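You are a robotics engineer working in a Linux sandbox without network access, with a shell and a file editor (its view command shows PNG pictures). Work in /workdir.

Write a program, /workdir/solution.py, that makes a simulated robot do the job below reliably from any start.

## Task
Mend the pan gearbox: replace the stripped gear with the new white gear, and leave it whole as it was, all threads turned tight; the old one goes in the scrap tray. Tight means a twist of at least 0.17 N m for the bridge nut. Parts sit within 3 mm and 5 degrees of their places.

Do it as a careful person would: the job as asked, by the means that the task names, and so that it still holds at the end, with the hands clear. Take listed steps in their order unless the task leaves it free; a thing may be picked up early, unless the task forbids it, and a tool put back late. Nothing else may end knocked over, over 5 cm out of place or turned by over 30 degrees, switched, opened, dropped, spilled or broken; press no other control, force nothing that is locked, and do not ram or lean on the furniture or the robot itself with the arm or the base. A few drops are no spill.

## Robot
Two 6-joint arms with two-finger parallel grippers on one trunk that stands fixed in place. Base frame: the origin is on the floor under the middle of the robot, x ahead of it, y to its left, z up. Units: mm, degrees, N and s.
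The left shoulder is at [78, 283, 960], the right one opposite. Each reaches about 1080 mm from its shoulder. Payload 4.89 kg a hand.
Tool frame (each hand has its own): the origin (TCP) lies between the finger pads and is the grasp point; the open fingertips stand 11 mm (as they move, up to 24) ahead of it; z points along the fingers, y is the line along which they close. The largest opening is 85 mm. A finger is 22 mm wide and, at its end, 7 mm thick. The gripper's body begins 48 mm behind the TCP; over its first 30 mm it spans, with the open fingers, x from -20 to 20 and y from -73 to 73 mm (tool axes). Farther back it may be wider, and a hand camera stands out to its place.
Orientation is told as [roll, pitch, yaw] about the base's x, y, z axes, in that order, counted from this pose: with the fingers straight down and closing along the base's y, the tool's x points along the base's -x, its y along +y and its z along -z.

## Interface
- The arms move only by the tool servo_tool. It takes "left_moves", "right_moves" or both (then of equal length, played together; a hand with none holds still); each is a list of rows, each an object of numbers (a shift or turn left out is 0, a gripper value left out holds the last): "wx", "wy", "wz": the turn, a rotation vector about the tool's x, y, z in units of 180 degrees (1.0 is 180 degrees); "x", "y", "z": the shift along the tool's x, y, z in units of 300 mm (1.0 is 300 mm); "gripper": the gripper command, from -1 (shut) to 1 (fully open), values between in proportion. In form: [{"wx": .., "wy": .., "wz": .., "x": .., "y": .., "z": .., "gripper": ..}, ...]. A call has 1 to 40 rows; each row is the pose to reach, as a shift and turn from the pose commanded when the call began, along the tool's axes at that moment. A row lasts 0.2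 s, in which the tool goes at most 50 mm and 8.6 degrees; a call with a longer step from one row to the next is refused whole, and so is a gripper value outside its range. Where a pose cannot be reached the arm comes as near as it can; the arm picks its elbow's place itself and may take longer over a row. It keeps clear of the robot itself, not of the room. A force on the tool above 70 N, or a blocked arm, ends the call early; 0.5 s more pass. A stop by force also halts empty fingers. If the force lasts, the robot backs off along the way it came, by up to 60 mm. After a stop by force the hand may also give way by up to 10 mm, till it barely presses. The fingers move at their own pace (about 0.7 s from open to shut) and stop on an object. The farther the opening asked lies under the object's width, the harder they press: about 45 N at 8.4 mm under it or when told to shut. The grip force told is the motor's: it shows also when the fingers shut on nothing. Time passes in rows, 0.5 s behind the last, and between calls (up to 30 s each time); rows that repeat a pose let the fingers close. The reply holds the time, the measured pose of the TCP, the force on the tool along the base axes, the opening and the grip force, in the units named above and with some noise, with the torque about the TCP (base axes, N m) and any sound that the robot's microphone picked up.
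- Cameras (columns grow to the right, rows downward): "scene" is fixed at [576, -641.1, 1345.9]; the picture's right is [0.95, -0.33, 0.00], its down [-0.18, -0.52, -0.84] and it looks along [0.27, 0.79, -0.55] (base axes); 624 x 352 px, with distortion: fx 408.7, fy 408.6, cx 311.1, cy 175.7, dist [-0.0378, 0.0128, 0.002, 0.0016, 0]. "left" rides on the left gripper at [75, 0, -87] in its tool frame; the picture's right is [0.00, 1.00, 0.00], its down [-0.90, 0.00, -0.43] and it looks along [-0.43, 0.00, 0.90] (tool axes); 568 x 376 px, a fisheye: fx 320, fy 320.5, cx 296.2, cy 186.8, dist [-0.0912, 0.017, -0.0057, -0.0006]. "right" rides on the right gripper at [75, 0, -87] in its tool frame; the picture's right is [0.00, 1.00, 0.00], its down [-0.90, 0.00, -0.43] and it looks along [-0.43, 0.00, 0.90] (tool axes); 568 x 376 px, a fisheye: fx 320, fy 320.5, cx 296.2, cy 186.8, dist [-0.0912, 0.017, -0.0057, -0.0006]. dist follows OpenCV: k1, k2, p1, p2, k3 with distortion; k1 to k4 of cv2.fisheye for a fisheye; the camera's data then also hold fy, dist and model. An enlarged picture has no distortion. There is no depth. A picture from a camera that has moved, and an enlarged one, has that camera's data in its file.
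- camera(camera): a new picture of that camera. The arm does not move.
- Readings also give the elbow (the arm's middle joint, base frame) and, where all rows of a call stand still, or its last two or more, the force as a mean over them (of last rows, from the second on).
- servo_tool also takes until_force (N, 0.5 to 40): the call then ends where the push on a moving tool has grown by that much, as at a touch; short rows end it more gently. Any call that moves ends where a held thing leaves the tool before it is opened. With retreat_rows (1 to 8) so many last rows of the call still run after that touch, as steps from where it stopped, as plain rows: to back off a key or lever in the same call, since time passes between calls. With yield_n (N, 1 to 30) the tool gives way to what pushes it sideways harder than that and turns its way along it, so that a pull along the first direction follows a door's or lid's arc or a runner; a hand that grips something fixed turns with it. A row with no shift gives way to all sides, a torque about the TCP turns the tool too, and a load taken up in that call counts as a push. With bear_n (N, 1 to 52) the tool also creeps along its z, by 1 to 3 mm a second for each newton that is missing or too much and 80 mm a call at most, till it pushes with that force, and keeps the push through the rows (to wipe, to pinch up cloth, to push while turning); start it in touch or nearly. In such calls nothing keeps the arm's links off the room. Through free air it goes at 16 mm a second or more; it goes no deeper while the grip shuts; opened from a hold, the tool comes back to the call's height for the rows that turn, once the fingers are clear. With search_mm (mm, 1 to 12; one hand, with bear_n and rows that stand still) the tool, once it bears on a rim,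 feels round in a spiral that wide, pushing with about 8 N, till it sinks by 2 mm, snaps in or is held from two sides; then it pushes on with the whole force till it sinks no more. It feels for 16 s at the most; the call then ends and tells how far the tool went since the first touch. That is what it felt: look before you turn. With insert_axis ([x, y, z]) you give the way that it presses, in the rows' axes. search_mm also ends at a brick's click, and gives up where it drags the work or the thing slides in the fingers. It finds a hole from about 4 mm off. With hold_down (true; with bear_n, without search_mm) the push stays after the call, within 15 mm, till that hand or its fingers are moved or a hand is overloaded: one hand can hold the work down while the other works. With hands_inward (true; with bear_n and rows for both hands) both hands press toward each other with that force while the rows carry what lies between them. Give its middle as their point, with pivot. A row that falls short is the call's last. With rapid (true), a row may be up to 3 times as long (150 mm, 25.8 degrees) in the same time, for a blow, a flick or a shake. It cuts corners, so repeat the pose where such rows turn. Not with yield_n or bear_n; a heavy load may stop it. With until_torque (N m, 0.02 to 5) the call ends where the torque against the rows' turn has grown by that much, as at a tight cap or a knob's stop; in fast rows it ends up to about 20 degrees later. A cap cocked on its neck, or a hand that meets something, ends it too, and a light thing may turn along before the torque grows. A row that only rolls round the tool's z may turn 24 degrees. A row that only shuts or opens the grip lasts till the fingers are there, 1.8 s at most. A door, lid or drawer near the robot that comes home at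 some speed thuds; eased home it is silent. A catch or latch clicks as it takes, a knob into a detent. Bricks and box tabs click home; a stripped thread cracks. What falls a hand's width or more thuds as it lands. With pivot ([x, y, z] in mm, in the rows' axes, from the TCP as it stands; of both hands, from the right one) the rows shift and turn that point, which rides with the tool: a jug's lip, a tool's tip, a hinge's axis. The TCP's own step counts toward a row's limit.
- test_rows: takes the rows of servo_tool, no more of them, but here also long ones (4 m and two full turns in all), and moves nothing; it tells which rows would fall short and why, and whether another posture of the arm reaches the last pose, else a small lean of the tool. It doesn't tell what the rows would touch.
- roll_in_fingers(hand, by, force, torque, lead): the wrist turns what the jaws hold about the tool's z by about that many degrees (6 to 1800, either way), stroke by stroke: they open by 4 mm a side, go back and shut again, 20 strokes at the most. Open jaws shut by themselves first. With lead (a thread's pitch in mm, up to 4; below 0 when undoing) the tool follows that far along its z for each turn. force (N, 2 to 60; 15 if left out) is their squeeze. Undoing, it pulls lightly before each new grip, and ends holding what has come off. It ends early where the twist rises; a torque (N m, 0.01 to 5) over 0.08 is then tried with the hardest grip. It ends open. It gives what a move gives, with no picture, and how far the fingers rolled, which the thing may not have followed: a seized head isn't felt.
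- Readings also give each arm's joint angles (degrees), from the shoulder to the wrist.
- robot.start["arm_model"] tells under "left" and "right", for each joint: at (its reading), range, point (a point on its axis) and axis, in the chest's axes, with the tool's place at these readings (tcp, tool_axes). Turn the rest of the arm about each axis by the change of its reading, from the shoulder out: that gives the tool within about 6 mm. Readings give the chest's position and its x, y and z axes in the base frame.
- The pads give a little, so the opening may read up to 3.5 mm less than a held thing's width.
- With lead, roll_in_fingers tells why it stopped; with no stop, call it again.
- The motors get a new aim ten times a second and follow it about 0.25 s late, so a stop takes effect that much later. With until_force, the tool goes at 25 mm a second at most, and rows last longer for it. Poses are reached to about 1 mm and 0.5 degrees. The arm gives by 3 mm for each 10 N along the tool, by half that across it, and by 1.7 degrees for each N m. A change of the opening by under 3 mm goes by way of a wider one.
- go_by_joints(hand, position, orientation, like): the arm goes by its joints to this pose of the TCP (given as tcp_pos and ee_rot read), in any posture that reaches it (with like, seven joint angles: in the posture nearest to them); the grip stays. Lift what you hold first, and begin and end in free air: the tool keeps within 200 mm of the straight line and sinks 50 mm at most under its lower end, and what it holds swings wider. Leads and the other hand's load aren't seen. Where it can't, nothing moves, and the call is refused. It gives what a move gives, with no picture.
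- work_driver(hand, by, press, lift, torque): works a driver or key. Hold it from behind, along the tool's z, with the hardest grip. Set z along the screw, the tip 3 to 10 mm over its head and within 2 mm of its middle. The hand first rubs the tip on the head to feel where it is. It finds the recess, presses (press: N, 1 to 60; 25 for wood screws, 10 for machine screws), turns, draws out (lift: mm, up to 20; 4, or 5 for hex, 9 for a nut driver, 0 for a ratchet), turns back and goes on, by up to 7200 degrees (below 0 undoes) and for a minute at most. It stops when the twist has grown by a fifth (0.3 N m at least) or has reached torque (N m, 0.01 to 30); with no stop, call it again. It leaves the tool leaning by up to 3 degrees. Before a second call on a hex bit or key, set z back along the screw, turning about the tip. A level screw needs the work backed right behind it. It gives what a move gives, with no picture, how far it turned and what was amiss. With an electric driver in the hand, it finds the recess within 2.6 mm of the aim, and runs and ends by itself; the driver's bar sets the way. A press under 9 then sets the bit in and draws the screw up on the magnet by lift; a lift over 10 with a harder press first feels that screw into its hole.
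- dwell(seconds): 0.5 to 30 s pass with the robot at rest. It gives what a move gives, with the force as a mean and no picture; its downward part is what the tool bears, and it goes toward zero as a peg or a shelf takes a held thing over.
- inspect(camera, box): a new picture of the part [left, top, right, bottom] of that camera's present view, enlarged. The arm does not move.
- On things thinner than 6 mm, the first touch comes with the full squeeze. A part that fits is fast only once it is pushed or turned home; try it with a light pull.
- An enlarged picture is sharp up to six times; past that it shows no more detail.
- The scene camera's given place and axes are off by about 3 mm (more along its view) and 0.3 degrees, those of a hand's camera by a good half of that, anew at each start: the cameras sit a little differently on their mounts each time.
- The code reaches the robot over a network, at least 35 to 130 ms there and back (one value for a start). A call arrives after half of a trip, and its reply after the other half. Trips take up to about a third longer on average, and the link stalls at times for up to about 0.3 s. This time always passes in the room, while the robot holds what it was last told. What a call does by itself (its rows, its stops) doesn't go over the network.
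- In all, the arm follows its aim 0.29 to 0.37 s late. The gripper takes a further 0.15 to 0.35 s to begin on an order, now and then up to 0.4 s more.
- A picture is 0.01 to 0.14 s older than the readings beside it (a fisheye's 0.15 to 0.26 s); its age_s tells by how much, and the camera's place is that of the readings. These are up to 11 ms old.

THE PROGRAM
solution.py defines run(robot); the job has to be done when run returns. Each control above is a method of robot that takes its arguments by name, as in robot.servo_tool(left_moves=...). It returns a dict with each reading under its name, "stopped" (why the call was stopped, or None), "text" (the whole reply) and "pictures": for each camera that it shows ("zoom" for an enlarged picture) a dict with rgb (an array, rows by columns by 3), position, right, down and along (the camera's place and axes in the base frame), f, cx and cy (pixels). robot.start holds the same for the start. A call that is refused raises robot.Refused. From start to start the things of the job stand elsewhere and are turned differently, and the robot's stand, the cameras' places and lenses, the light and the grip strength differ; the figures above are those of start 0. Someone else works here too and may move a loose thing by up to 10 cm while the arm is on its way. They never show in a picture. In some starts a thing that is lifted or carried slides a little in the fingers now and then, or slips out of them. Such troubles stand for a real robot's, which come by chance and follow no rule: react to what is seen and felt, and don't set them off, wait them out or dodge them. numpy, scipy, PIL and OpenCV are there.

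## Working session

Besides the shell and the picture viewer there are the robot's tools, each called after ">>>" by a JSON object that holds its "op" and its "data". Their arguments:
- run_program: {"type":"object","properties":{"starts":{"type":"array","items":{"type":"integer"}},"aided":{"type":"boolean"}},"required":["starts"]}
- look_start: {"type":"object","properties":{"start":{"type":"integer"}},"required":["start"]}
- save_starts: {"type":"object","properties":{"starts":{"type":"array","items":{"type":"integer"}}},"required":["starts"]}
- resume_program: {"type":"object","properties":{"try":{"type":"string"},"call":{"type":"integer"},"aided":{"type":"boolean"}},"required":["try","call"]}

Start 0 reads:
time: 0.0
left_tcp_pos: [526.3, 346.9, 1088.3]
left_ee_rot: [0.0, 0.0, 0.0]
left_wrist_force: [0.6, 0.6, 1.2]
left_torque: [-0.01, 0.0, -0.01]
left_opening: 85.2
left_finger_force: 0.0
left_joint angles: [-7.6, -4.8, 0.0, 102.6, 97.8, 90.0, -7.6]
left_elbow: [28.6, 410.0, 1384.1]
right_tcp_pos: [532.0, -176.0, 1095.3]
right_ee_rot: [0.1, 0.0, -0.1]
right_wrist_force: [-0.1, 0.5, -0.5]
right_torque: [-0.01, 0.01, -0.02]
right_opening: 85.1
right_finger_force: 0.2
right_joint angles: [12.7, 3.4, 0.0, 93.5, 96.9, 90.0, 12.8]
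right_elbow: [81.7, -406.8, 1384.5]
chest position: [0.0, -0.1, 960.1]
chest axes: [[1.0, -0.0004, 0.0], [0.0004, 1.0, 0.0], [0.0, 0.0, 1.0]]
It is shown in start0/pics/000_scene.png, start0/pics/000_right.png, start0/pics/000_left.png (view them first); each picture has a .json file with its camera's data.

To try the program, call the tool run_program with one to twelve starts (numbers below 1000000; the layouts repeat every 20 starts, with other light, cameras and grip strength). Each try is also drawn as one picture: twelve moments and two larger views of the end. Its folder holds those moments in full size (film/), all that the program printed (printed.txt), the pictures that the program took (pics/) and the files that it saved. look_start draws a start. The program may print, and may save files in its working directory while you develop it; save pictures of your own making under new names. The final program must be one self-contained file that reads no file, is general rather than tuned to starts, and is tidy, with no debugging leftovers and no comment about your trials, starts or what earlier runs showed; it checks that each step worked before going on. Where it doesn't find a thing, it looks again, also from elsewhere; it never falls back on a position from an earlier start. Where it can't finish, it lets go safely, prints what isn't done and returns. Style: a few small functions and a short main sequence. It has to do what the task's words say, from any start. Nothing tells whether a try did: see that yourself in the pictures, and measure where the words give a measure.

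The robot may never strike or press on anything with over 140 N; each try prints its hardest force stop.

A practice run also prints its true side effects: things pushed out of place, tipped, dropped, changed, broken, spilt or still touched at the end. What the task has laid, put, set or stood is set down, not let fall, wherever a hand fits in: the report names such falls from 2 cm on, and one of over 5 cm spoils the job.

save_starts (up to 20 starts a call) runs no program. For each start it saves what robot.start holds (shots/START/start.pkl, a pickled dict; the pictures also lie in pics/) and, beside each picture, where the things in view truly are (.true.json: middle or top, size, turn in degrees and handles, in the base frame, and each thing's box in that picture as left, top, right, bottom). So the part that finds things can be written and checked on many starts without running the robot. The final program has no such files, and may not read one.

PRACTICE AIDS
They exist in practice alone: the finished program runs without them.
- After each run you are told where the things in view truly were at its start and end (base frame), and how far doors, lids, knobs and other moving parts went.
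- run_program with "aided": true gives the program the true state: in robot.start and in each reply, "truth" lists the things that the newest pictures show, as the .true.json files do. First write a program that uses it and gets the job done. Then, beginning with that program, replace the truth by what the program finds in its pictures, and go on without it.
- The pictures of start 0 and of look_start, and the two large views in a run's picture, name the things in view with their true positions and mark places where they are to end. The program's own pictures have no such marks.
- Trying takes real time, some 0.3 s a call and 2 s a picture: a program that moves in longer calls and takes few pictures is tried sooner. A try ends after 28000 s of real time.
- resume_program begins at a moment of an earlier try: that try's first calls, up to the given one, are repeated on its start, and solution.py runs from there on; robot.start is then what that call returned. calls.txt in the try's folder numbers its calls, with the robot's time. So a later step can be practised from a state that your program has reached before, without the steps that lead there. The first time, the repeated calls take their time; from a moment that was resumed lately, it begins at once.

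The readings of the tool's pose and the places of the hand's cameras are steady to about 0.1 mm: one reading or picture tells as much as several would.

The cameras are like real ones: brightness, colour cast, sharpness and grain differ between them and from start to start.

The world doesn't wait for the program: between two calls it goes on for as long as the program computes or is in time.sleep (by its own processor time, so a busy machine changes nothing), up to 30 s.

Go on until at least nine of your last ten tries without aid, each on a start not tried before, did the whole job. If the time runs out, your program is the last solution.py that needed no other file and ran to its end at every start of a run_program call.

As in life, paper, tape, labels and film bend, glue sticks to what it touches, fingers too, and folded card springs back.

```bash
cd /workdir; ls -laR . | head -50; cat start0/pics/*.json; nproc; python3 -V
```

```text
.:
total 16
drwxr-xr-x  4 agent agent 4096 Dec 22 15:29 .
drwxr-xr-x 22 root  root  4096 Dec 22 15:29 ..
drwxr-xr-x  2 agent agent 4096 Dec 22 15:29 pics
drwxr-xr-x  3 agent agent 4096 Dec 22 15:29 start0

./pics:
total 8
drwxr-xr-x 2 agent agent 4096 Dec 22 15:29 .
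drwxr-xr-x 4 agent agent 4096 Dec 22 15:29 ..

./start0:
total 12
drwxr-xr-x 3 agent agent 4096 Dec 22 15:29 .
drwxr-xr-x 4 agent agent 4096 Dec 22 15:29 ..
drwxr-xr-x 2 agent agent 4096 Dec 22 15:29 pics

./start0/pics:
total 832
drwxr-xr-x 2 agent agent   4096 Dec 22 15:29 .
drwxr-xr-x 3 agent agent   4096 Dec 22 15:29 ..
-rw-r--r-- 1 agent agent    270 Jan  1  1970 000_left.json
-rw-r--r-- 1 agent agent 259472 Jan  1  1970 000_left.png
-rw-r--r-- 1 agent agent    269 Jan  1  1970 000_right.json
-rw-r--r-- 1 agent agent 267484 Jan  1  1970 000_right.png
-rw-r--r-- 1 agent agent    273 Jan  1  1970 000_scene.json
-rw-r--r-- 1 agent agent 296558 Jan  1  1970 000_scene.png
{"position": [450.4, 347.4, 1174.4], "right": [0.0007, 1.0, 0.0012], "down": [0.9026, -0.0011, 0.4305], "along": [0.4305, 0.0007, -0.9026], "f": 320.0, "cx": 296.2, "cy": 186.8, "fy": 320.5, "dist": [-0.0912, 0.017, -0.0057, -0.0006], "model": "fisheye", "age_s": 0.173}{"position": [456.0, -176.4, 1181.8], "right": [0.0014, 1.0, 0.002], "down": [0.9022, -0.0021, 0.4312], "along": [0.4312, 0.0012, -0.9022], "f": 320.0, "cx": 296.2, "cy": 186.8, "fy": 320.5, "dist": [-0.0912, 0.017, -0.0057, -0.0006], "model": "fisheye", "age_s": 0.17}{"position": [576.0, -641.1, 1345.9], "right": [0.9455, -0.3255, 0.0], "down": [-0.179, -0.5199, -0.8353], "along": [0.2719, 0.7898, -0.5499], "f": 408.7, "cx": 311.1, "cy": 175.7, "fy": 408.6, "dist": [-0.0378, 0.0128, 0.002, 0.0016, 0], "model": "radial", "age_s": 0.032}2
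Python 3.13.15
```

View /workdir/start0/pics/000_scene.png

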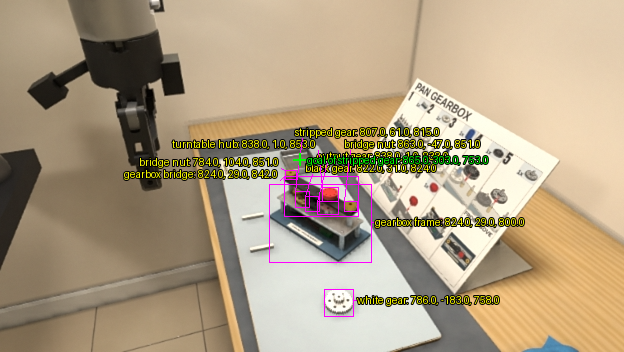

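View /workdir/start0/pics/000_right.png

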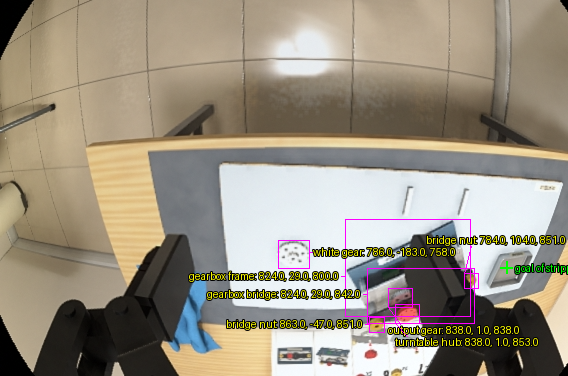

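View /workdir/start0/pics/000_left.png

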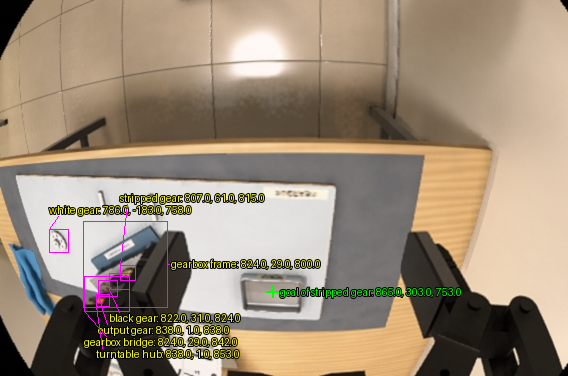

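>>> {"op": "save_starts", "data": {"starts": [0,1,2,3,4,5,6,7,8,9,10,11,12,13,14,15,16,17,18,19]}}

```text
shots/0: start.pkl, pics/000_scene.true.json, pics/000_right.true.json, pics/000_left.true.json
shots/1: start.pkl, pics/000_scene.true.json, pics/000_right.true.json, pics/000_left.true.json
shots/2: start.pkl, pics/000_scene.true.json, pics/000_right.true.json, pics/000_left.true.json
shots/3: start.pkl, pics/000_scene.true.json, pics/000_right.true.json, pics/000_left.true.json
shots/4: start.pkl, pics/000_scene.true.json, pics/000_right.true.json, pics/000_left.true.json
shots/5: start.pkl, pics/000_scene.true.json, pics/000_right.true.json, pics/000_left.true.json
shots/6: start.pkl, pics/000_scene.true.json, pics/000_right.true.json, pics/000_left.true.json
shots/7: start.pkl, pics/000_scene.true.json, pics/000_right.true.json, pics/000_left.true.json
shots/8: start.pkl, pics/000_scene.true.json, pics/000_right.true.json, pics/000_left.true.json
shots/9: start.pkl, pics/000_scene.true.json, pics/000_right.true.json, pics/000_left.true.json
shots/10: start.pkl, pics/000_scene.true.json, pics/000_right.true.json, pics/000_left.true.json
shots/11: start.pkl, pics/000_scene.true.json, pics/000_right.true.json, pics/000_left.true.json
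shots/12: start.pkl, pics/000_scene.true.json, pics/000_right.true.json, pics/000_left.true.json
shots/13: start.pkl, pics/000_scene.true.json, pics/000_right.true.json, pics/000_left.true.json
shots/14: start.pkl, pics/000_scene.true.json, pics/000_right.true.json, pics/000_left.true.json
shots/15: start.pkl, pics/000_scene.true.json, pics/000_right.true.json, pics/000_left.true.json
shots/16: start.pkl, pics/000_scene.true.json, pics/000_right.true.json, pics/000_left.true.json
shots/17: start.pkl, pics/000_scene.true.json, pics/000_right.true.json, pics/000_left.true.json
shots/18: start.pkl, pics/000_scene.true.json, pics/000_right.true.json, pics/000_left.true.json
shots/19: start.pkl, pics/000_scene.true.json, pics/000_right.true.json, pics/000_left.true.json
```

```bash
cd /workdir; ls -R shots/0; cat shots/0/pics/*scene.true.json; python3 -c "
import pickle
d=pickle.load(open('shots/0/start.pkl','rb'))
for k,v in d.items():
    if k!='pictures': print(k,v)
for k,v in d['pictures'].items(): print(k,{a:(b if a!='rgb' else b.shape) for a,b in v.items()})
"
```

```text
shots/0:
pics
start.pkl

shots/0/pics:
000_left.json
000_left.png
000_left.true.json
000_right.json
000_right.png
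000_right.true.json
000_scene.json
000_scene.png
000_scene.true.json
{"time_s": 0.0, "things": [{"name": "gearbox frame", "centre": [824.0, 29.0, 800.0], "size": [210.0, 110.0, 102.0], "yaw": -62.0, "tilt": 0, "foot_top_z": [749.0, 851.0], "box": [269, 184, 371, 262]}, {"name": "white gear", "centre": [786.0, -183.0, 758.0], "size": [49.0, 48.0, 18.0], "yaw": -17.0, "tilt": 0, "foot_top_z": [749.0, 767.0], "box": [324, 289, 353, 316]}, {"name": "black gear", "centre": [822.0, 31.0, 824.0], "size": [49.0, 48.0, 18.0], "yaw": -62.0, "tilt": 0, "foot_top_z": [815.0, 833.0], "box": [305, 196, 319, 211]}, {"name": "output gear", "centre": [838.0, 1.0, 838.0], "size": [49.0, 48.0, 29.0], "yaw": -62.0, "tilt": 0, "foot_top_z": [824.0, 853.0], "box": [317, 201, 338, 214]}, {"name": "gearbox bridge", "centre": [824.0, 29.0, 842.0], "size": [194.0, 30.0, 5.0], "yaw": -62.0, "tilt": 0, "foot_top_z": [839.0, 844.0], "box": [284, 176, 358, 216]}, {"name": "bridge nut", "centre": [784.0, 104.0, 851.0], "size": [25.0, 25.0, 14.0], "yaw": -62.0, "tilt": 0, "foot_top_z": [844.0, 858.0], "box": [285, 170, 296, 179]}, {"name": "bridge nut", "centre": [863.0, -47.0, 851.0], "size": [25.0, 25.0, 14.0], "yaw": -62.0, "tilt": 0, "foot_top_z": [844.0, 858.0], "box": [344, 201, 357, 211]}, {"name": "turntable hub", "centre": [838.0, 1.0, 853.0], "size": [34.0, 34.0, 16.0], "yaw": -62.0, "tilt": 0, "foot_top_z": [845.0, 861.0], "box": [322, 187, 338, 201]}, {"name": "stripped gear", "centre": [807.0, 61.0, 815.0], "size": [49.0, 48.0, 18.0], "yaw": -62.0, "tilt": 0, "foot_top_z": [806.0, 824.0], "box": [295, 191, 309, 207]}, {"name": "scrap", "top": [865.0, 303.0, 753.0], "size": [104.0, 79.0], "yaw": -92.0}]}stopped None
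text time: 0.0
left_tcp_pos: [526.3, 346.9, 1088.3]
left_ee_rot: [0.0, 0.0, 0.0]
left_wrist_force: [0.6, 0.6, 1.2]
left_torque: [-0.01, 0.0, -0.01]
left_opening: 85.2
left_finger_force: 0.0
left_joint angles: [-7.6, -4.8, 0.0, 102.6, 97.8, 90.0, -7.6]
left_elbow: [28.6, 410.0, 1384.1]
right_tcp_pos: [532.0, -176.0, 1095.3]
right_ee_rot: [0.1, 0.0, -0.1]
right_wrist_force: [-0.1, 0.5, -0.5]
right_torque: [-0.01, 0.01, -0.02]
right_opening: 85.1
right_finger_force: 0.2
right_joint angles: [12.7, 3.4, 0.0, 93.5, 96.9, 90.0, 12.8]
right_elbow: [81.7, -406.8, 1384.5]
chest position: [0.0, -0.1, 960.1]
chest axes: [[1.0, -0.0004, 0.0], [0.0004, 1.0, 0.0], [0.0, 0.0, 1.0]]
time 0.0
left_tcp_pos [526.3, 346.9, 1088.3]
left_ee_rot [0.0, 0.0, 0.0]
left_wrist_force [0.6, 0.6, 1.2]
left_torque [-0.01, 0.0, -0.01]
left_opening 85.2
left_finger_force 0.0
left_joint angles [-7.6, -4.8, 0.0, 102.6, 97.8, 90.0, -7.6]
left_elbow [28.6, 410.0, 1384.1]
right_tcp_pos [532.0, -176.0, 1095.3]
right_ee_rot [0.1, 0.0, -0.1]
right_wrist_force [-0.1, 0.5, -0.5]
right_torque [-0.01, 0.01, -0.02]
right_opening 85.1
right_finger_force 0.2
right_joint angles [12.7, 3.4, 0.0, 93.5, 96.9, 90.0, 12.8]
right_elbow [81.7, -406.8, 1384.5]
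chest position [0.0, -0.1, 960.1]
chest axes [[1.0, -0.0004, 0.0], [0.0004, 1.0, 0.0], [0.0, 0.0, 1.0]]
arm_model {'left': {'at': [-7.61, -4.85, 0.0, 102.64, 97.79, 90.0, -7.63], 'range': [[-170.0, 170.0], [-95.0, 112.0], [0.0, 0.0], [2.0, 164.0], [-66.0, 273.0], [-170.0, 170.0], [-175.0, 175.0]], 'point': [[60.0, 420.0, 0.0], [78.3, 283.2, 0.0], [78.3, 283.2, 0.0], [25.3, 408.3, 423.5], [410.3, 459.7, 370.4], [427.1, 333.9, 370.4], [526.2, 347.1, 270.4]], 'axis': [[0.0, 0.0, -1.0], [-0.1324, 0.9912, 0.0], [0.0, 0.0, 0.0], [-0.1324, 0.9912, 0.0], [0.1324, -0.9912, 0.0], [0.9912, 0.1324, 0.0], [0.0, 0.0, 1.0]], 'slides': [False, False, False, False, False, False, False], 'tcp': [526.2, 347.1, 128.3], 'tool_axes': [[-1.0, 0.0004, 0.0], [0.0004, 1.0, 0.0], [0.0, 0.0, -1.0]]}, 'right': {'at': [12.74, 3.38, 0.0, 93.49, 96.91, 89.96, 12.78], 'range': [[-170.0, 170.0], [-95.0, 112.0], [0.0, 0.0], [2.0, 164.0], [-66.0, 273.0], [-170.0, 170.0], [-175.0, 175.0]], 'point': [[60.0, -420.0, 0.0], [29.6, -285.4, 0.0], [29.6, -285.4, 0.0], [82.9, -407.7, 424.3], [462.5, -321.8, 377.4], [434.5, -198.0, 377.4], [532.1, -175.8, 277.5]], 'axis': [[0.0, 0.0, 1.0], [-0.2205, 0.9754, 0.0], [0.0, 0.0, 0.0], [-0.2205, 0.9754, 0.0], [0.2205, -0.9754, 0.0], [-0.9754, -0.2205, -0.0008], [0.0006, 0.0009, -1.0]], 'slides': [False, False, False, False, False, False, False], 'tcp': [532.2, -175.7, 135.4], 'tool_axes': [[-1.0, 0.0007, -0.0006], [0.0007, 1.0, 0.0009], [0.0006, 0.0009, -1.0]]}}
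scene {'position': array([ 576. , -641.1, 1345.9]), 'right': array([ 0.9455, -0.3255,  0.    ]), 'down': array([-0.179 , -0.5199, -0.8353]), 'along': array([ 0.2719,  0.7898, -0.5499]), 'f': 408.7, 'cx': 311.1, 'cy': 175.7, 'fy': 408.6, 'dist': array([-0.0378,  0.0128,  0.002 ,  0.0016,  0.    ]), 'model': 'radial', 'age_s': 0.032, 'rgb': (352, 624, 3)}
right {'position': array([ 456. , -176.4, 1181.8]), 'right': array([0.0014, 1.    , 0.002 ]), 'down': array([ 0.9022, -0.0021,  0.4312]), 'along': array([ 0.4312,  0.0012, -0.9022]), 'f': 320.0, 'cx': 296.2, 'cy': 186.8, 'fy': 320.5, 'dist': array([-0.0912,  0.017 , -0.0057, -0.0006]), 'model': 'fisheye', 'age_s': 0.17, 'rgb': (376, 568, 3)}
left {'position': array([ 450.4,  347.4, 1174.4]), 'right': array([7.0e-04, 1.0e+00, 1.2e-03]), 'down': array([ 0.9026, -0.0011,  0.4305]), 'along': array([ 4.305e-01,  7.000e-04, -9.026e-01]), 'f': 320.0, 'cx': 296.2, 'cy': 186.8, 'fy': 320.5, 'dist': array([-0.0912,  0.017 , -0.0057, -0.0006]), 'model': 'fisheye', 'age_s': 0.173, 'rgb': (376, 568, 3)}
```

```bash
cd /workdir; cat > /tmp/a.py <<'E'
import json,pickle,glob,numpy as np
from PIL import Image
ims=[]
for s in range(20):
    d=pickle.load(open(f'shots/{s}/start.pkl','rb'))
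    T={}
    for c in ['left','right','scene']:
        for t in json.load(open(f'shots/{s}/pics/000_{c}.true.json'))['things']:
            T[(t['name'],tuple(t.get('centre',t.get('top'))))]=t
    print(s,d['left_tcp_pos'],d['right_tcp_pos'],d['chest position'],d['pictures']['scene']['position'],d['pictures']['scene']['rgb'].shape,d['pictures']['scene']['f'],d['pictures']['left']['rgb'].shape,d['pictures']['left']['f'],d['pictures']['left'].get('model'))
    for k,t in sorted(T.items()): print('   ',k,t['size'],t['yaw'],t.get('foot_top_z'))
    ims.append(Image.fromarray(d['pictures']['scene']['rgb']).resize((624,352)))
for j in range(2):
    W=Image.new('RGB',(624*3,352*4))
    for i,im in enumerate(ims[j*10:j*10+10]): W.paste(im,(624*(i%3),352*(i//3)))
    W.save(f'/tmp/all{j}.png')
E
python3 /tmp/a.py
```

```text
0 [526.3, 346.9, 1088.3] [532.0, -176.0, 1095.3] [0.0, -0.1, 960.1] [ 576.  -641.1 1345.9] (352, 624, 3) 408.7 (376, 568, 3) 320.0 fisheye
    ('black gear', (822.0, 31.0, 824.0)) [49.0, 48.0, 18.0] -62.0 [815.0, 833.0]
    ('bridge nut', (784.0, 104.0, 851.0)) [25.0, 25.0, 14.0] -62.0 [844.0, 858.0]
    ('bridge nut', (863.0, -47.0, 851.0)) [25.0, 25.0, 14.0] -62.0 [844.0, 858.0]
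    ('gearbox bridge', (824.0, 29.0, 842.0)) [194.0, 30.0, 5.0] -62.0 [839.0, 844.0]
    ('gearbox frame', (824.0, 29.0, 800.0)) [210.0, 110.0, 102.0] -62.0 [749.0, 851.0]
    ('output gear', (838.0, 1.0, 838.0)) [49.0, 48.0, 29.0] -62.0 [824.0, 853.0]
    ('scrap', (865.0, 303.0, 753.0)) [104.0, 79.0] -92.0 None
    ('stripped gear', (807.0, 61.0, 815.0)) [49.0, 48.0, 18.0] -62.0 [806.0, 824.0]
    ('turntable hub', (838.0, 1.0, 853.0)) [34.0, 34.0, 16.0] -62.0 [845.0, 861.0]
    ('white gear', (786.0, -183.0, 758.0)) [49.0, 48.0, 18.0] -17.0 [749.0, 767.0]
1 [548.4, 440.9, 1070.4] [547.2, -121.4, 1029.4] [-0.0, 0.0, 960.1] [ 579.3 -338.2 1599. ] (352, 624, 3) 451.3 (376, 568, 3) 320.0 fisheye
    ('black gear', (859.0, 160.0, 824.0)) [49.0, 48.0, 18.0] -89.0 [815.0, 833.0]
    ('bridge nut', (857.0, 242.0, 851.0)) [25.0, 25.0, 14.0] -89.0 [844.0, 858.0]
    ('bridge nut', (860.0, 72.0, 851.0)) [25.0, 25.0, 14.0] -89.0 [844.0, 858.0]
    ('gearbox bridge', (859.0, 157.0, 842.0)) [194.0, 30.0, 5.0] -89.0 [839.0, 844.0]
    ('gearbox frame', (859.0, 157.0, 800.0)) [210.0, 110.0, 102.0] -89.0 [749.0, 851.0]
    ('output gear', (859.0, 126.0, 838.0)) [49.0, 48.0, 29.0] -89.0 [824.0, 853.0]
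    ('scrap', (836.0, 363.0, 753.0)) [104.0, 79.0] -80.0 None
    ('scrap tray', (836.0, 363.0, 759.0)) [110.0, 85.0, 20.0] -80.0 [749.0, 769.0]
    ('stripped gear', (858.0, 193.0, 815.0)) [49.0, 48.0, 18.0] -89.0 [806.0, 824.0]
    ('turntable hub', (859.0, 126.0, 853.0)) [34.0, 34.0, 16.0] -89.0 [845.0, 861.0]
    ('white gear', (918.0, -85.0, 758.0)) [49.0, 48.0, 18.0] 97.0 [749.0, 767.0]
2 [542.4, 142.4, 1048.7] [577.3, -246.6, 1019.6] [0.1, 0.0, 960.0] [ 624.2  428.6 1599.9] (352, 624, 3) 451.3 (376, 568, 3) 320.0 fisheye
    ('black gear', (851.0, -93.0, 824.0)) [49.0, 48.0, 18.0] -129.0 [815.0, 833.0]
    ('bridge nut', (796.0, -161.0, 851.0)) [25.0, 25.0, 14.0] -129.0 [844.0, 858.0]
    ('bridge nut', (903.0, -29.0, 851.0)) [25.0, 25.0, 14.0] -129.0 [844.0, 858.0]
    ('gearbox bridge', (849.0, -95.0, 842.0)) [194.0, 30.0, 5.0] -129.0 [839.0, 844.0]
    ('gearbox frame', (849.0, -95.0, 800.0)) [210.0, 110.0, 102.0] -129.0 [749.0, 851.0]
    ('gearbox project board', (826.0, -43.0, 748.0)) [700.0, 300.0, 17.0] -92.0 [740.0, 757.0]
    ('output gear', (830.0, -119.0, 838.0)) [49.0, 48.0, 29.0] -129.0 [824.0, 853.0]
    ('scrap', (806.0, 129.0, 753.0)) [104.0, 79.0] 148.0 None
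    ('scrap tray', (806.0, 129.0, 759.0)) [110.0, 85.0, 20.0] 148.0 [749.0, 769.0]
    ('stripped gear', (872.0, -67.0, 815.0)) [49.0, 48.0, 18.0] -129.0 [806.0, 824.0]
    ('turntable hub', (830.0, -119.0, 853.0)) [34.0, 34.0, 16.0] -129.0 [845.0, 861.0]
    ('white gear', (928.0, -284.0, 758.0)) [49.0, 48.0, 18.0] -6.0 [749.0, 767.0]
3 [595.7, 271.2, 1071.5] [524.2, -198.3, 1041.0] [0.0, 0.1, 960.3] [ 569.5 -163.1 1775. ] (352, 624, 3) 451.3 (376, 568, 3) 320.0 fisheye
    ('black gear', (826.0, 46.0, 824.0)) [49.0, 48.0, 18.0] -108.0 [815.0, 833.0]
    ('bridge nut', (798.0, -37.0, 851.0)) [25.0, 25.0, 14.0] -108.0 [844.0, 858.0]
    ('bridge nut', (852.0, 124.0, 851.0)) [25.0, 25.0, 14.0] -108.0 [844.0, 858.0]
    ('gearbox bridge', (825.0, 43.0, 842.0)) [194.0, 30.0, 5.0] -108.0 [839.0, 844.0]
    ('gearbox frame', (825.0, 43.0, 800.0)) [210.0, 110.0, 102.0] -108.0 [749.0, 851.0]
    ('gearbox project board', (779.0, 2.0, 748.0)) [700.0, 300.0, 17.0] -90.0 [740.0, 757.0]
    ('output gear', (815.0, 14.0, 838.0)) [49.0, 48.0, 29.0] -108.0 [824.0, 853.0]
    ('scrap', (846.0, 257.0, 753.0)) [104.0, 79.0] -90.0 None
    ('scrap tray', (846.0, 257.0, 759.0)) [110.0, 85.0, 20.0] -90.0 [749.0, 769.0]
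    ('stripped gear', (837.0, 78.0, 815.0)) [49.0, 48.0, 18.0] -108.0 [806.0, 824.0]
    ('turntable hub', (815.0, 14.0, 853.0)) [34.0, 34.0, 16.0] -108.0 [845.0, 861.0]
    ('white gear', (859.0, -145.0, 758.0)) [49.0, 48.0, 18.0] -82.0 [749.0, 767.0]
4 [549.2, 112.5, 1061.2] [541.0, -266.5, 1102.9] [-0.1, -0.2, 960.0] [ 530.7 -644.3 1474. ] (352, 624, 3) 451.3 (376, 568, 3) 320.0 fisheye
    ('black gear', (894.0, -178.0, 824.0)) [49.0, 48.0, 18.0] -108.0 [815.0, 833.0]
    ('bridge nut', (866.0, -262.0, 851.0)) [25.0, 25.0, 14.0] -108.0 [844.0, 858.0]
    ('bridge nut', (920.0, -100.0, 851.0)) [25.0, 25.0, 14.0] -108.0 [844.0, 858.0]
    ('gearbox bridge', (893.0, -181.0, 842.0)) [194.0, 30.0, 5.0] -108.0 [839.0, 844.0]
    ('gearbox frame', (893.0, -181.0, 800.0)) [210.0, 110.0, 102.0] -108.0 [749.0, 851.0]
    ('output gear', (883.0, -210.0, 838.0)) [49.0, 48.0, 29.0] -108.0 [824.0, 853.0]
    ('scrap', (1018.0, 138.0, 753.0)) [104.0, 79.0] -93.0 None
    ('stripped gear', (904.0, -146.0, 815.0)) [49.0, 48.0, 18.0] -108.0 [806.0, 824.0]
    ('turntable hub', (883.0, -210.0, 853.0)) [34.0, 34.0, 16.0] -108.0 [845.0, 861.0]
    ('white gear', (873.0, -6.0, 758.0)) [49.0, 48.0, 18.0] -177.0 [749.0, 767.0]
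5 [497.5, 435.0, 1073.8] [557.8, -55.1, 1053.1] [0.0, 0.1, 960.1] [ 726.7 -401.1 1606.4] (352, 624, 3) 424.5 (376, 568, 3) 320.0 fisheye
    ('black gear', (876.0, 167.0, 824.0)) [49.0, 48.0, 18.0] -97.0 [815.0, 833.0]
    ('bridge nut', (866.0, 80.0, 851.0)) [25.0, 25.0, 14.0] -97.0 [844.0, 858.0]
    ('bridge nut', (885.0, 249.0, 851.0)) [25.0, 25.0, 14.0] -97.0 [844.0, 858.0]
    ('gearbox bridge', (876.0, 164.0, 842.0)) [194.0, 30.0, 5.0] -97.0 [839.0, 844.0]
    ('gearbox frame', (876.0, 164.0, 800.0)) [210.0, 110.0, 102.0] -97.0 [749.0, 851.0]
    ('gearbox project board', (837.0, 114.0, 748.0)) [700.0, 300.0, 17.0] -95.0 [740.0, 757.0]
    ('output gear', (872.0, 134.0, 838.0)) [49.0, 48.0, 29.0] -97.0 [824.0, 853.0]
    ('scrap', (924.0, 363.0, 753.0)) [104.0, 79.0] -95.0 None
    ('stripped gear', (880.0, 201.0, 815.0)) [49.0, 48.0, 18.0] -97.0 [806.0, 824.0]
    ('turntable hub', (872.0, 134.0, 853.0)) [34.0, 34.0, 16.0] -97.0 [845.0, 861.0]
    ('white gear', (900.0, -69.0, 758.0)) [49.0, 48.0, 18.0] -95.0 [749.0, 767.0]
6 [617.1, 424.0, 1074.6] [547.1, -120.2, 1125.2] [-0.1, 0.1, 960.1] [ 795.7 -577.1 1512.6] (352, 624, 3) 360.8 (376, 568, 3) 320.0 fisheye
    ('black gear', (797.0, 49.0, 824.0)) [49.0, 48.0, 18.0] -56.0 [815.0, 833.0]
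    ('bridge nut', (751.0, 117.0, 851.0)) [25.0, 25.0, 14.0] -56.0 [844.0, 858.0]
    ('bridge nut', (847.0, -24.0, 851.0)) [25.0, 25.0, 14.0] -56.0 [844.0, 858.0]
    ('gearbox bridge', (799.0, 47.0, 842.0)) [194.0, 30.0, 5.0] -56.0 [839.0, 844.0]
    ('gearbox frame', (799.0, 47.0, 800.0)) [210.0, 110.0, 102.0] -56.0 [749.0, 851.0]
    ('output gear', (817.0, 21.0, 838.0)) [49.0, 48.0, 29.0] -56.0 [824.0, 853.0]
    ('scrap', (848.0, 260.0, 753.0)) [104.0, 79.0] -92.0 None
    ('scrap tray', (848.0, 260.0, 759.0)) [110.0, 85.0, 20.0] -92.0 [749.0, 769.0]
    ('stripped gear', (778.0, 77.0, 815.0)) [49.0, 48.0, 18.0] -56.0 [806.0, 824.0]
    ('turntable hub', (817.0, 21.0, 853.0)) [34.0, 34.0, 16.0] -56.0 [845.0, 861.0]
    ('white gear', (818.0, -253.0, 758.0)) [49.0, 48.0, 18.0] 69.0 [749.0, 767.0]
7 [528.2, 187.9, 1118.1] [683.7, -242.5, 1020.8] [0.1, -0.1, 960.2] [ 482.   -93.1 1751.5] (352, 624, 3) 451.3 (376, 568, 3) 320.0 fisheye
    ('black gear', (826.0, -61.0, 824.0)) [49.0, 48.0, 18.0] -59.0 [815.0, 833.0]
    ('bridge nut', (784.0, 10.0, 851.0)) [25.0, 25.0, 14.0] -59.0 [844.0, 858.0]
    ('bridge nut', (871.0, -136.0, 851.0)) [25.0, 25.0, 14.0] -59.0 [844.0, 858.0]
    ('gearbox bridge', (828.0, -63.0, 842.0)) [194.0, 30.0, 5.0] -59.0 [839.0, 844.0]
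    ('gearbox frame', (828.0, -63.0, 800.0)) [210.0, 110.0, 102.0] -59.0 [749.0, 851.0]
    ('gearbox project board', (836.0, -30.0, 748.0)) [700.0, 300.0, 17.0] -89.0 [740.0, 757.0]
    ('output gear', (843.0, -90.0, 838.0)) [49.0, 48.0, 29.0] -59.0 [824.0, 853.0]
    ('scrap', (827.0, 130.0, 753.0)) [104.0, 79.0] -162.0 None
    ('stripped gear', (809.0, -32.0, 815.0)) [49.0, 48.0, 18.0] -59.0 [806.0, 824.0]
    ('turntable hub', (843.0, -90.0, 853.0)) [34.0, 34.0, 16.0] -59.0 [845.0, 861.0]
    ('white gear', (861.0, -300.0, 758.0)) [49.0, 48.0, 18.0] 54.0 [749.0, 767.0]
8 [545.1, 130.2, 1044.0] [627.7, -354.4, 1087.8] [-0.1, 0.1, 960.0] [ 530.5  371.5 1628.7] (352, 624, 3) 451.3 (376, 568, 3) 320.0 fisheye
    ('black gear', (849.0, -95.0, 824.0)) [49.0, 48.0, 18.0] -99.0 [815.0, 833.0]
    ('bridge nut', (836.0, -181.0, 851.0)) [25.0, 25.0, 14.0] -99.0 [844.0, 858.0]
    ('bridge nut', (861.0, -13.0, 851.0)) [25.0, 25.0, 14.0] -99.0 [844.0, 858.0]
    ('gearbox bridge', (848.0, -97.0, 842.0)) [194.0, 30.0, 5.0] -99.0 [839.0, 844.0]
    ('gearbox frame', (848.0, -97.0, 800.0)) [210.0, 110.0, 102.0] -99.0 [749.0, 851.0]
    ('output gear', (844.0, -128.0, 838.0)) [49.0, 48.0, 29.0] -99.0 [824.0, 853.0]
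    ('scrap', (859.0, 127.0, 753.0)) [104.0, 79.0] -40.0 None
    ('scrap tray', (859.0, 127.0, 759.0)) [110.0, 85.0, 20.0] -40.0 [749.0, 769.0]
    ('stripped gear', (854.0, -61.0, 815.0)) [49.0, 48.0, 18.0] -99.0 [806.0, 824.0]
    ('turntable hub', (844.0, -128.0, 853.0)) [34.0, 34.0, 16.0] -99.0 [845.0, 861.0]
    ('white gear', (961.0, -289.0, 758.0)) [49.0, 48.0, 18.0] 34.0 [749.0, 767.0]
9 [641.5, 341.1, 1126.8] [534.2, -169.7, 1073.2] [0.1, 0.1, 960.0] [ 520.7 -546.  1418.3] (352, 624, 3) 451.3 (376, 568, 3) 320.0 fisheye
    ('black gear', (861.0, 24.0, 824.0)) [49.0, 48.0, 18.0] -87.0 [815.0, 833.0]
    ('bridge nut', (857.0, 106.0, 851.0)) [25.0, 25.0, 14.0] -87.0 [844.0, 858.0]
    ('bridge nut', (865.0, -64.0, 851.0)) [25.0, 25.0, 14.0] -87.0 [844.0, 858.0]
    ('gearbox bridge', (861.0, 21.0, 842.0)) [194.0, 30.0, 5.0] -87.0 [839.0, 844.0]
    ('gearbox frame', (861.0, 21.0, 800.0)) [210.0, 110.0, 102.0] -87.0 [749.0, 851.0]
    ('output gear', (862.0, -10.0, 838.0)) [49.0, 48.0, 29.0] -87.0 [824.0, 853.0]
    ('scrap', (878.0, 301.0, 753.0)) [104.0, 79.0] -92.0 None
    ('scrap tray', (878.0, 301.0, 759.0)) [110.0, 85.0, 20.0] -92.0 [749.0, 769.0]
    ('stripped gear', (859.0, 58.0, 815.0)) [49.0, 48.0, 18.0] -87.0 [806.0, 824.0]
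    ('turntable hub', (862.0, -10.0, 853.0)) [34.0, 34.0, 16.0] -87.0 [845.0, 861.0]
    ('white gear', (922.0, -137.0, 758.0)) [49.0, 48.0, 18.0] 76.0 [749.0, 767.0]
10 [690.6, 350.0, 1061.0] [531.4, -177.9, 1084.4] [0.1, 0.0, 960.0] [ 536.1 -460.9 1538.5] (352, 624, 3) 411.7 (376, 568, 3) 320.0 fisheye
    ('black gear', (830.0, 78.0, 824.0)) [49.0, 48.0, 18.0] -99.0 [815.0, 833.0]
    ('bridge nut', (816.0, -9.0, 851.0)) [25.0, 25.0, 14.0] -99.0 [844.0, 858.0]
    ('bridge nut', (843.0, 159.0, 851.0)) [25.0, 25.0, 14.0] -99.0 [844.0, 858.0]
    ('gearbox bridge', (829.0, 75.0, 842.0)) [194.0, 30.0, 5.0] -99.0 [839.0, 844.0]
    ('gearbox frame', (829.0, 75.0, 800.0)) [210.0, 110.0, 102.0] -99.0 [749.0, 851.0]
    ('output gear', (824.0, 44.0, 838.0)) [49.0, 48.0, 29.0] -99.0 [824.0, 853.0]
    ('scrap', (888.0, 290.0, 753.0)) [104.0, 79.0] -91.0 None
    ('scrap tray', (888.0, 290.0, 759.0)) [110.0, 85.0, 20.0] -91.0 [749.0, 769.0]
    ('stripped gear', (835.0, 111.0, 815.0)) [49.0, 48.0, 18.0] -99.0 [806.0, 824.0]
    ('turntable hub', (824.0, 44.0, 853.0)) [34.0, 34.0, 16.0] -99.0 [845.0, 861.0]
    ('white gear', (901.0, -225.0, 758.0)) [49.0, 48.0, 18.0] -95.0 [749.0, 767.0]
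11 [598.1, 163.9, 1120.1] [600.0, -266.2, 1087.9] [0.1, 0.0, 959.9] [ 401.2 -659.5 1395.9] (352, 624, 3) 451.3 (376, 568, 3) 320.0 fisheye
    ('black gear', (833.0, -70.0, 824.0)) [49.0, 48.0, 18.0] -74.0 [815.0, 833.0]
    ('bridge nut', (811.0, 9.0, 851.0)) [25.0, 25.0, 14.0] -74.0 [844.0, 858.0]
    ('bridge nut', (857.0, -154.0, 851.0)) [25.0, 25.0, 14.0] -74.0 [844.0, 858.0]
    ('gearbox bridge', (834.0, -73.0, 842.0)) [194.0, 30.0, 5.0] -74.0 [839.0, 844.0]
    ('gearbox frame', (834.0, -73.0, 800.0)) [210.0, 110.0, 102.0] -74.0 [749.0, 851.0]
    ('output gear', (842.0, -102.0, 838.0)) [49.0, 48.0, 29.0] -74.0 [824.0, 853.0]
    ('scrap', (809.0, 133.0, 753.0)) [104.0, 79.0] 101.0 None
    ('scrap tray', (809.0, 133.0, 759.0)) [110.0, 85.0, 20.0] 101.0 [749.0, 769.0]
    ('stripped gear', (824.0, -37.0, 815.0)) [49.0, 48.0, 18.0] -74.0 [806.0, 824.0]
    ('turntable hub', (842.0, -102.0, 853.0)) [34.0, 34.0, 16.0] -74.0 [845.0, 861.0]
    ('white gear', (879.0, -305.0, 758.0)) [49.0, 48.0, 18.0] 139.0 [749.0, 767.0]
12 [535.5, 334.2, 1072.0] [569.1, -166.1, 1033.0] [-0.1, -0.0, 960.1] [ 525.6 -578.5 1503.8] (352, 624, 3) 444.2 (376, 568, 3) 320.0 fisheye
    ('black gear', (882.0, 71.0, 824.0)) [49.0, 48.0, 18.0] -86.0 [815.0, 833.0]
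    ('bridge nut', (876.0, 153.0, 851.0)) [25.0, 25.0, 14.0] -86.0 [844.0, 858.0]
    ('bridge nut', (888.0, -16.0, 851.0)) [25.0, 25.0, 14.0] -86.0 [844.0, 858.0]
    ('gearbox bridge', (882.0, 69.0, 842.0)) [194.0, 30.0, 5.0] -86.0 [839.0, 844.0]
    ('gearbox frame', (882.0, 69.0, 800.0)) [210.0, 110.0, 102.0] -86.0 [749.0, 851.0]
    ('gearbox project board', (814.0, -1.0, 748.0)) [700.0, 300.0, 17.0] -91.0 [740.0, 757.0]
    ('output gear', (884.0, 38.0, 838.0)) [49.0, 48.0, 29.0] -86.0 [824.0, 853.0]
    ('scrap', (881.0, 254.0, 753.0)) [104.0, 79.0] -91.0 None
    ('stripped gear', (879.0, 105.0, 815.0)) [49.0, 48.0, 18.0] -86.0 [806.0, 824.0]
    ('turntable hub', (884.0, 38.0, 853.0)) [34.0, 34.0, 16.0] -86.0 [845.0, 861.0]
    ('white gear', (934.0, -256.0, 758.0)) [49.0, 48.0, 18.0] 167.0 [749.0, 767.0]
13 [648.9, 361.8, 1040.5] [614.1, -245.0, 1096.0] [-0.1, -0.1, 960.0] [ 785.4 -527.8 1577.4] (352, 624, 3) 435.0 (376, 568, 3) 320.0 fisheye
    ('black gear', (832.0, -26.0, 824.0)) [49.0, 48.0, 18.0] -119.0 [815.0, 833.0]
    ('bridge nut', (790.0, -103.0, 851.0)) [25.0, 25.0, 14.0] -119.0 [844.0, 858.0]
    ('bridge nut', (872.0, 46.0, 851.0)) [25.0, 25.0, 14.0] -119.0 [844.0, 858.0]
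    ('gearbox bridge', (831.0, -29.0, 842.0)) [194.0, 30.0, 5.0] -119.0 [839.0, 844.0]
    ('gearbox frame', (831.0, -29.0, 800.0)) [210.0, 110.0, 102.0] -119.0 [749.0, 851.0]
    ('output gear', (816.0, -56.0, 838.0)) [49.0, 48.0, 29.0] -119.0 [824.0, 853.0]
    ('scrap', (906.0, 262.0, 753.0)) [104.0, 79.0] -93.0 None
    ('scrap tray', (906.0, 262.0, 759.0)) [110.0, 85.0, 20.0] -93.0 [749.0, 769.0]
    ('spacer collar', (848.0, 3.0, 831.0)) [13.0, 12.0, 15.0] -119.0 [824.0, 838.0]
    ('stripped gear', (848.0, 3.0, 815.0)) [49.0, 48.0, 18.0] -119.0 [806.0, 824.0]
    ('turntable hub', (816.0, -56.0, 853.0)) [34.0, 34.0, 16.0] -119.0 [845.0, 861.0]
    ('white gear', (993.0, -168.0, 754.0)) [49.0, 48.0, 18.0] 92.0 [740.0, 768.0]
14 [601.3, 417.1, 1046.8] [471.4, -51.3, 1113.0] [0.0, -0.0, 960.1] [ 580.4 -543.3 1472.2] (352, 624, 3) 451.3 (376, 568, 3) 320.0 fisheye
    ('black gear', (765.0, 158.0, 824.0)) [49.0, 48.0, 18.0] -118.0 [815.0, 833.0]
    ('bridge nut', (723.0, 81.0, 851.0)) [25.0, 25.0, 14.0] -118.0 [844.0, 858.0]
    ('bridge nut', (804.0, 230.0, 851.0)) [25.0, 25.0, 14.0] -118.0 [844.0, 858.0]
    ('gearbox bridge', (763.0, 155.0, 842.0)) [194.0, 30.0, 5.0] -118.0 [839.0, 844.0]
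    ('gearbox frame', (763.0, 155.0, 800.0)) [210.0, 110.0, 102.0] -118.0 [749.0, 851.0]
    ('output gear', (749.0, 128.0, 838.0)) [49.0, 48.0, 29.0] -118.0 [824.0, 853.0]
    ('scrap', (846.0, 355.0, 753.0)) [104.0, 79.0] -92.0 None
    ('scrap tray', (846.0, 355.0, 759.0)) [110.0, 85.0, 20.0] -92.0 [749.0, 769.0]
    ('stripped gear', (781.0, 187.0, 815.0)) [49.0, 48.0, 18.0] -118.0 [806.0, 824.0]
    ('turntable hub', (749.0, 128.0, 853.0)) [34.0, 34.0, 16.0] -118.0 [845.0, 861.0]
    ('white gear', (897.0, -54.0, 758.0)) [49.0, 48.0, 18.0] -24.0 [749.0, 767.0]
15 [548.8, 261.5, 1025.9] [512.3, -227.5, 1052.2] [-0.1, -0.1, 960.0] [ 630.8  463.2 1613.3] (352, 624, 3) 451.3 (376, 568, 3) 320.0 fisheye
    ('black gear', (861.0, -60.0, 824.0)) [49.0, 48.0, 18.0] -120.0 [815.0, 833.0]
    ('bridge nut', (817.0, -136.0, 851.0)) [25.0, 25.0, 14.0] -120.0 [844.0, 858.0]
    ('bridge nut', (903.0, 11.0, 851.0)) [25.0, 25.0, 14.0] -120.0 [844.0, 858.0]
    ('gearbox bridge', (860.0, -62.0, 842.0)) [194.0, 30.0, 5.0] -120.0 [839.0, 844.0]
    ('gearbox frame', (860.0, -62.0, 800.0)) [210.0, 110.0, 102.0] -120.0 [749.0, 851.0]
    ('output gear', (844.0, -89.0, 838.0)) [49.0, 48.0, 29.0] -120.0 [824.0, 853.0]
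    ('scrap', (836.0, 149.0, 753.0)) [104.0, 79.0] 57.0 None
    ('scrap tray', (836.0, 149.0, 759.0)) [110.0, 85.0, 20.0] 57.0 [749.0, 769.0]
    ('stripped gear', (878.0, -31.0, 815.0)) [49.0, 48.0, 18.0] -120.0 [806.0, 824.0]
    ('turntable hub', (844.0, -89.0, 853.0)) [34.0, 34.0, 16.0] -120.0 [845.0, 861.0]
    ('white gear', (919.0, -279.0, 758.0)) [49.0, 48.0, 18.0] 14.0 [749.0, 767.0]
16 [503.8, 245.7, 1112.0] [538.6, -154.5, 1107.6] [-0.0, -0.1, 960.1] [ 588.3 -494.6 1512.9] (352, 624, 3) 429.4 (376, 568, 3) 320.0 fisheye
    ('black gear', (804.0, 81.0, 824.0)) [49.0, 48.0, 18.0] -91.0 [815.0, 833.0]
    ('bridge nut', (803.0, -7.0, 851.0)) [25.0, 25.0, 14.0] -91.0 [844.0, 858.0]
    ('bridge nut', (806.0, 163.0, 851.0)) [25.0, 25.0, 14.0] -91.0 [844.0, 858.0]
    ('gearbox bridge', (804.0, 78.0, 842.0)) [194.0, 30.0, 5.0] -91.0 [839.0, 844.0]
    ('gearbox frame', (804.0, 78.0, 800.0)) [210.0, 110.0, 102.0] -91.0 [749.0, 851.0]
    ('output gear', (804.0, 47.0, 838.0)) [49.0, 48.0, 29.0] -91.0 [824.0, 853.0]
    ('scrap', (867.0, 278.0, 753.0)) [104.0, 79.0] -89.0 None
    ('stripped gear', (805.0, 114.0, 815.0)) [49.0, 48.0, 18.0] -91.0 [806.0, 824.0]
    ('turntable hub', (804.0, 47.0, 853.0)) [34.0, 34.0, 16.0] -91.0 [845.0, 861.0]
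    ('white gear', (843.0, -142.0, 758.0)) [49.0, 48.0, 18.0] -26.0 [749.0, 767.0]
17 [617.8, 240.5, 1110.3] [536.7, -162.0, 1038.0] [0.1, 0.1, 959.9] [ 566.8 -521.3 1489.8] (352, 624, 3) 451.3 (376, 568, 3) 320.0 fisheye
    ('black gear', (794.0, 7.0, 824.0)) [49.0, 48.0, 18.0] -93.0 [815.0, 833.0]
    ('bridge nut', (789.0, -81.0, 851.0)) [25.0, 25.0, 14.0] -93.0 [844.0, 858.0]
    ('bridge nut', (798.0, 89.0, 851.0)) [25.0, 25.0, 14.0] -93.0 [844.0, 858.0]
    ('gearbox bridge', (793.0, 4.0, 842.0)) [194.0, 30.0, 5.0] -93.0 [839.0, 844.0]
    ('gearbox frame', (793.0, 4.0, 800.0)) [210.0, 110.0, 102.0] -93.0 [749.0, 851.0]
    ('gearbox project board', (789.0, -51.0, 748.0)) [700.0, 300.0, 17.0] -91.0 [740.0, 757.0]
    ('output gear', (792.0, -27.0, 838.0)) [49.0, 48.0, 29.0] -93.0 [824.0, 853.0]
    ('scrap', (860.0, 202.0, 753.0)) [104.0, 79.0] -91.0 None
    ('scrap tray', (860.0, 202.0, 759.0)) [110.0, 85.0, 20.0] -91.0 [749.0, 769.0]
    ('stripped gear', (795.0, 40.0, 815.0)) [49.0, 48.0, 18.0] -93.0 [806.0, 824.0]
    ('turntable hub', (792.0, -27.0, 853.0)) [34.0, 34.0, 16.0] -93.0 [845.0, 861.0]
    ('white gear', (922.0, -198.0, 758.0)) [49.0, 48.0, 18.0] -127.0 [749.0, 767.0]
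18 [597.8, 206.4, 1028.2] [618.9, -362.0, 1100.3] [-0.3, 0.1, 960.1] [ 675.3  416.2 1663. ] (352, 624, 3) 451.3 (376, 568, 3) 320.0 fisheye
    ('black gear', (816.0, -136.0, 824.0)) [49.0, 48.0, 18.0] -45.0 [815.0, 833.0]
    ('bridge nut', (758.0, -78.0, 851.0)) [25.0, 25.0, 14.0] -45.0 [844.0, 858.0]
    ('bridge nut', (878.0, -198.0, 851.0)) [25.0, 25.0, 14.0] -45.0 [844.0, 858.0]
    ('gearbox bridge', (818.0, -138.0, 842.0)) [194.0, 30.0, 5.0] -45.0 [839.0, 844.0]
    ('gearbox frame', (818.0, -138.0, 800.0)) [210.0, 110.0, 102.0] -45.0 [749.0, 851.0]
    ('output gear', (840.0, -160.0, 838.0)) [49.0, 48.0, 29.0] -45.0 [824.0, 853.0]
    ('scrap', (865.0, 61.0, 753.0)) [104.0, 79.0] 71.0 None
    ('scrap tray', (865.0, 61.0, 759.0)) [110.0, 85.0, 20.0] 71.0 [749.0, 769.0]
    ('stripped gear', (793.0, -112.0, 815.0)) [49.0, 48.0, 18.0] -45.0 [806.0, 824.0]
    ('turntable hub', (840.0, -160.0, 853.0)) [34.0, 34.0, 16.0] -45.0 [845.0, 861.0]
    ('white gear', (881.0, -344.0, 758.0)) [49.0, 48.0, 18.0] -124.0 [749.0, 767.0]
19 [555.3, 433.9, 1052.0] [548.7, -113.7, 1052.4] [-0.0, 0.1, 960.0] [ 496.6 -292.3 1618.5] (352, 624, 3) 451.3 (376, 568, 3) 320.0 fisheye
    ('black gear', (867.0, 180.0, 824.0)) [49.0, 48.0, 18.0] -69.0 [815.0, 833.0]
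    ('bridge nut', (838.0, 257.0, 851.0)) [25.0, 25.0, 14.0] -69.0 [844.0, 858.0]
    ('bridge nut', (898.0, 98.0, 851.0)) [25.0, 25.0, 14.0] -69.0 [844.0, 858.0]
    ('gearbox bridge', (868.0, 177.0, 842.0)) [194.0, 30.0, 5.0] -69.0 [839.0, 844.0]
    ('gearbox frame', (868.0, 177.0, 800.0)) [210.0, 110.0, 102.0] -69.0 [749.0, 851.0]
    ('output gear', (879.0, 148.0, 838.0)) [49.0, 48.0, 29.0] -69.0 [824.0, 853.0]
    ('scrap', (930.0, 370.0, 753.0)) [104.0, 79.0] -95.0 None
    ('stripped gear', (855.0, 212.0, 815.0)) [49.0, 48.0, 18.0] -69.0 [806.0, 824.0]
    ('turntable hub', (879.0, 148.0, 853.0)) [34.0, 34.0, 16.0] -69.0 [845.0, 861.0]
    ('white gear', (920.0, -113.0, 758.0)) [49.0, 48.0, 18.0] -128.0 [749.0, 767.0]
```

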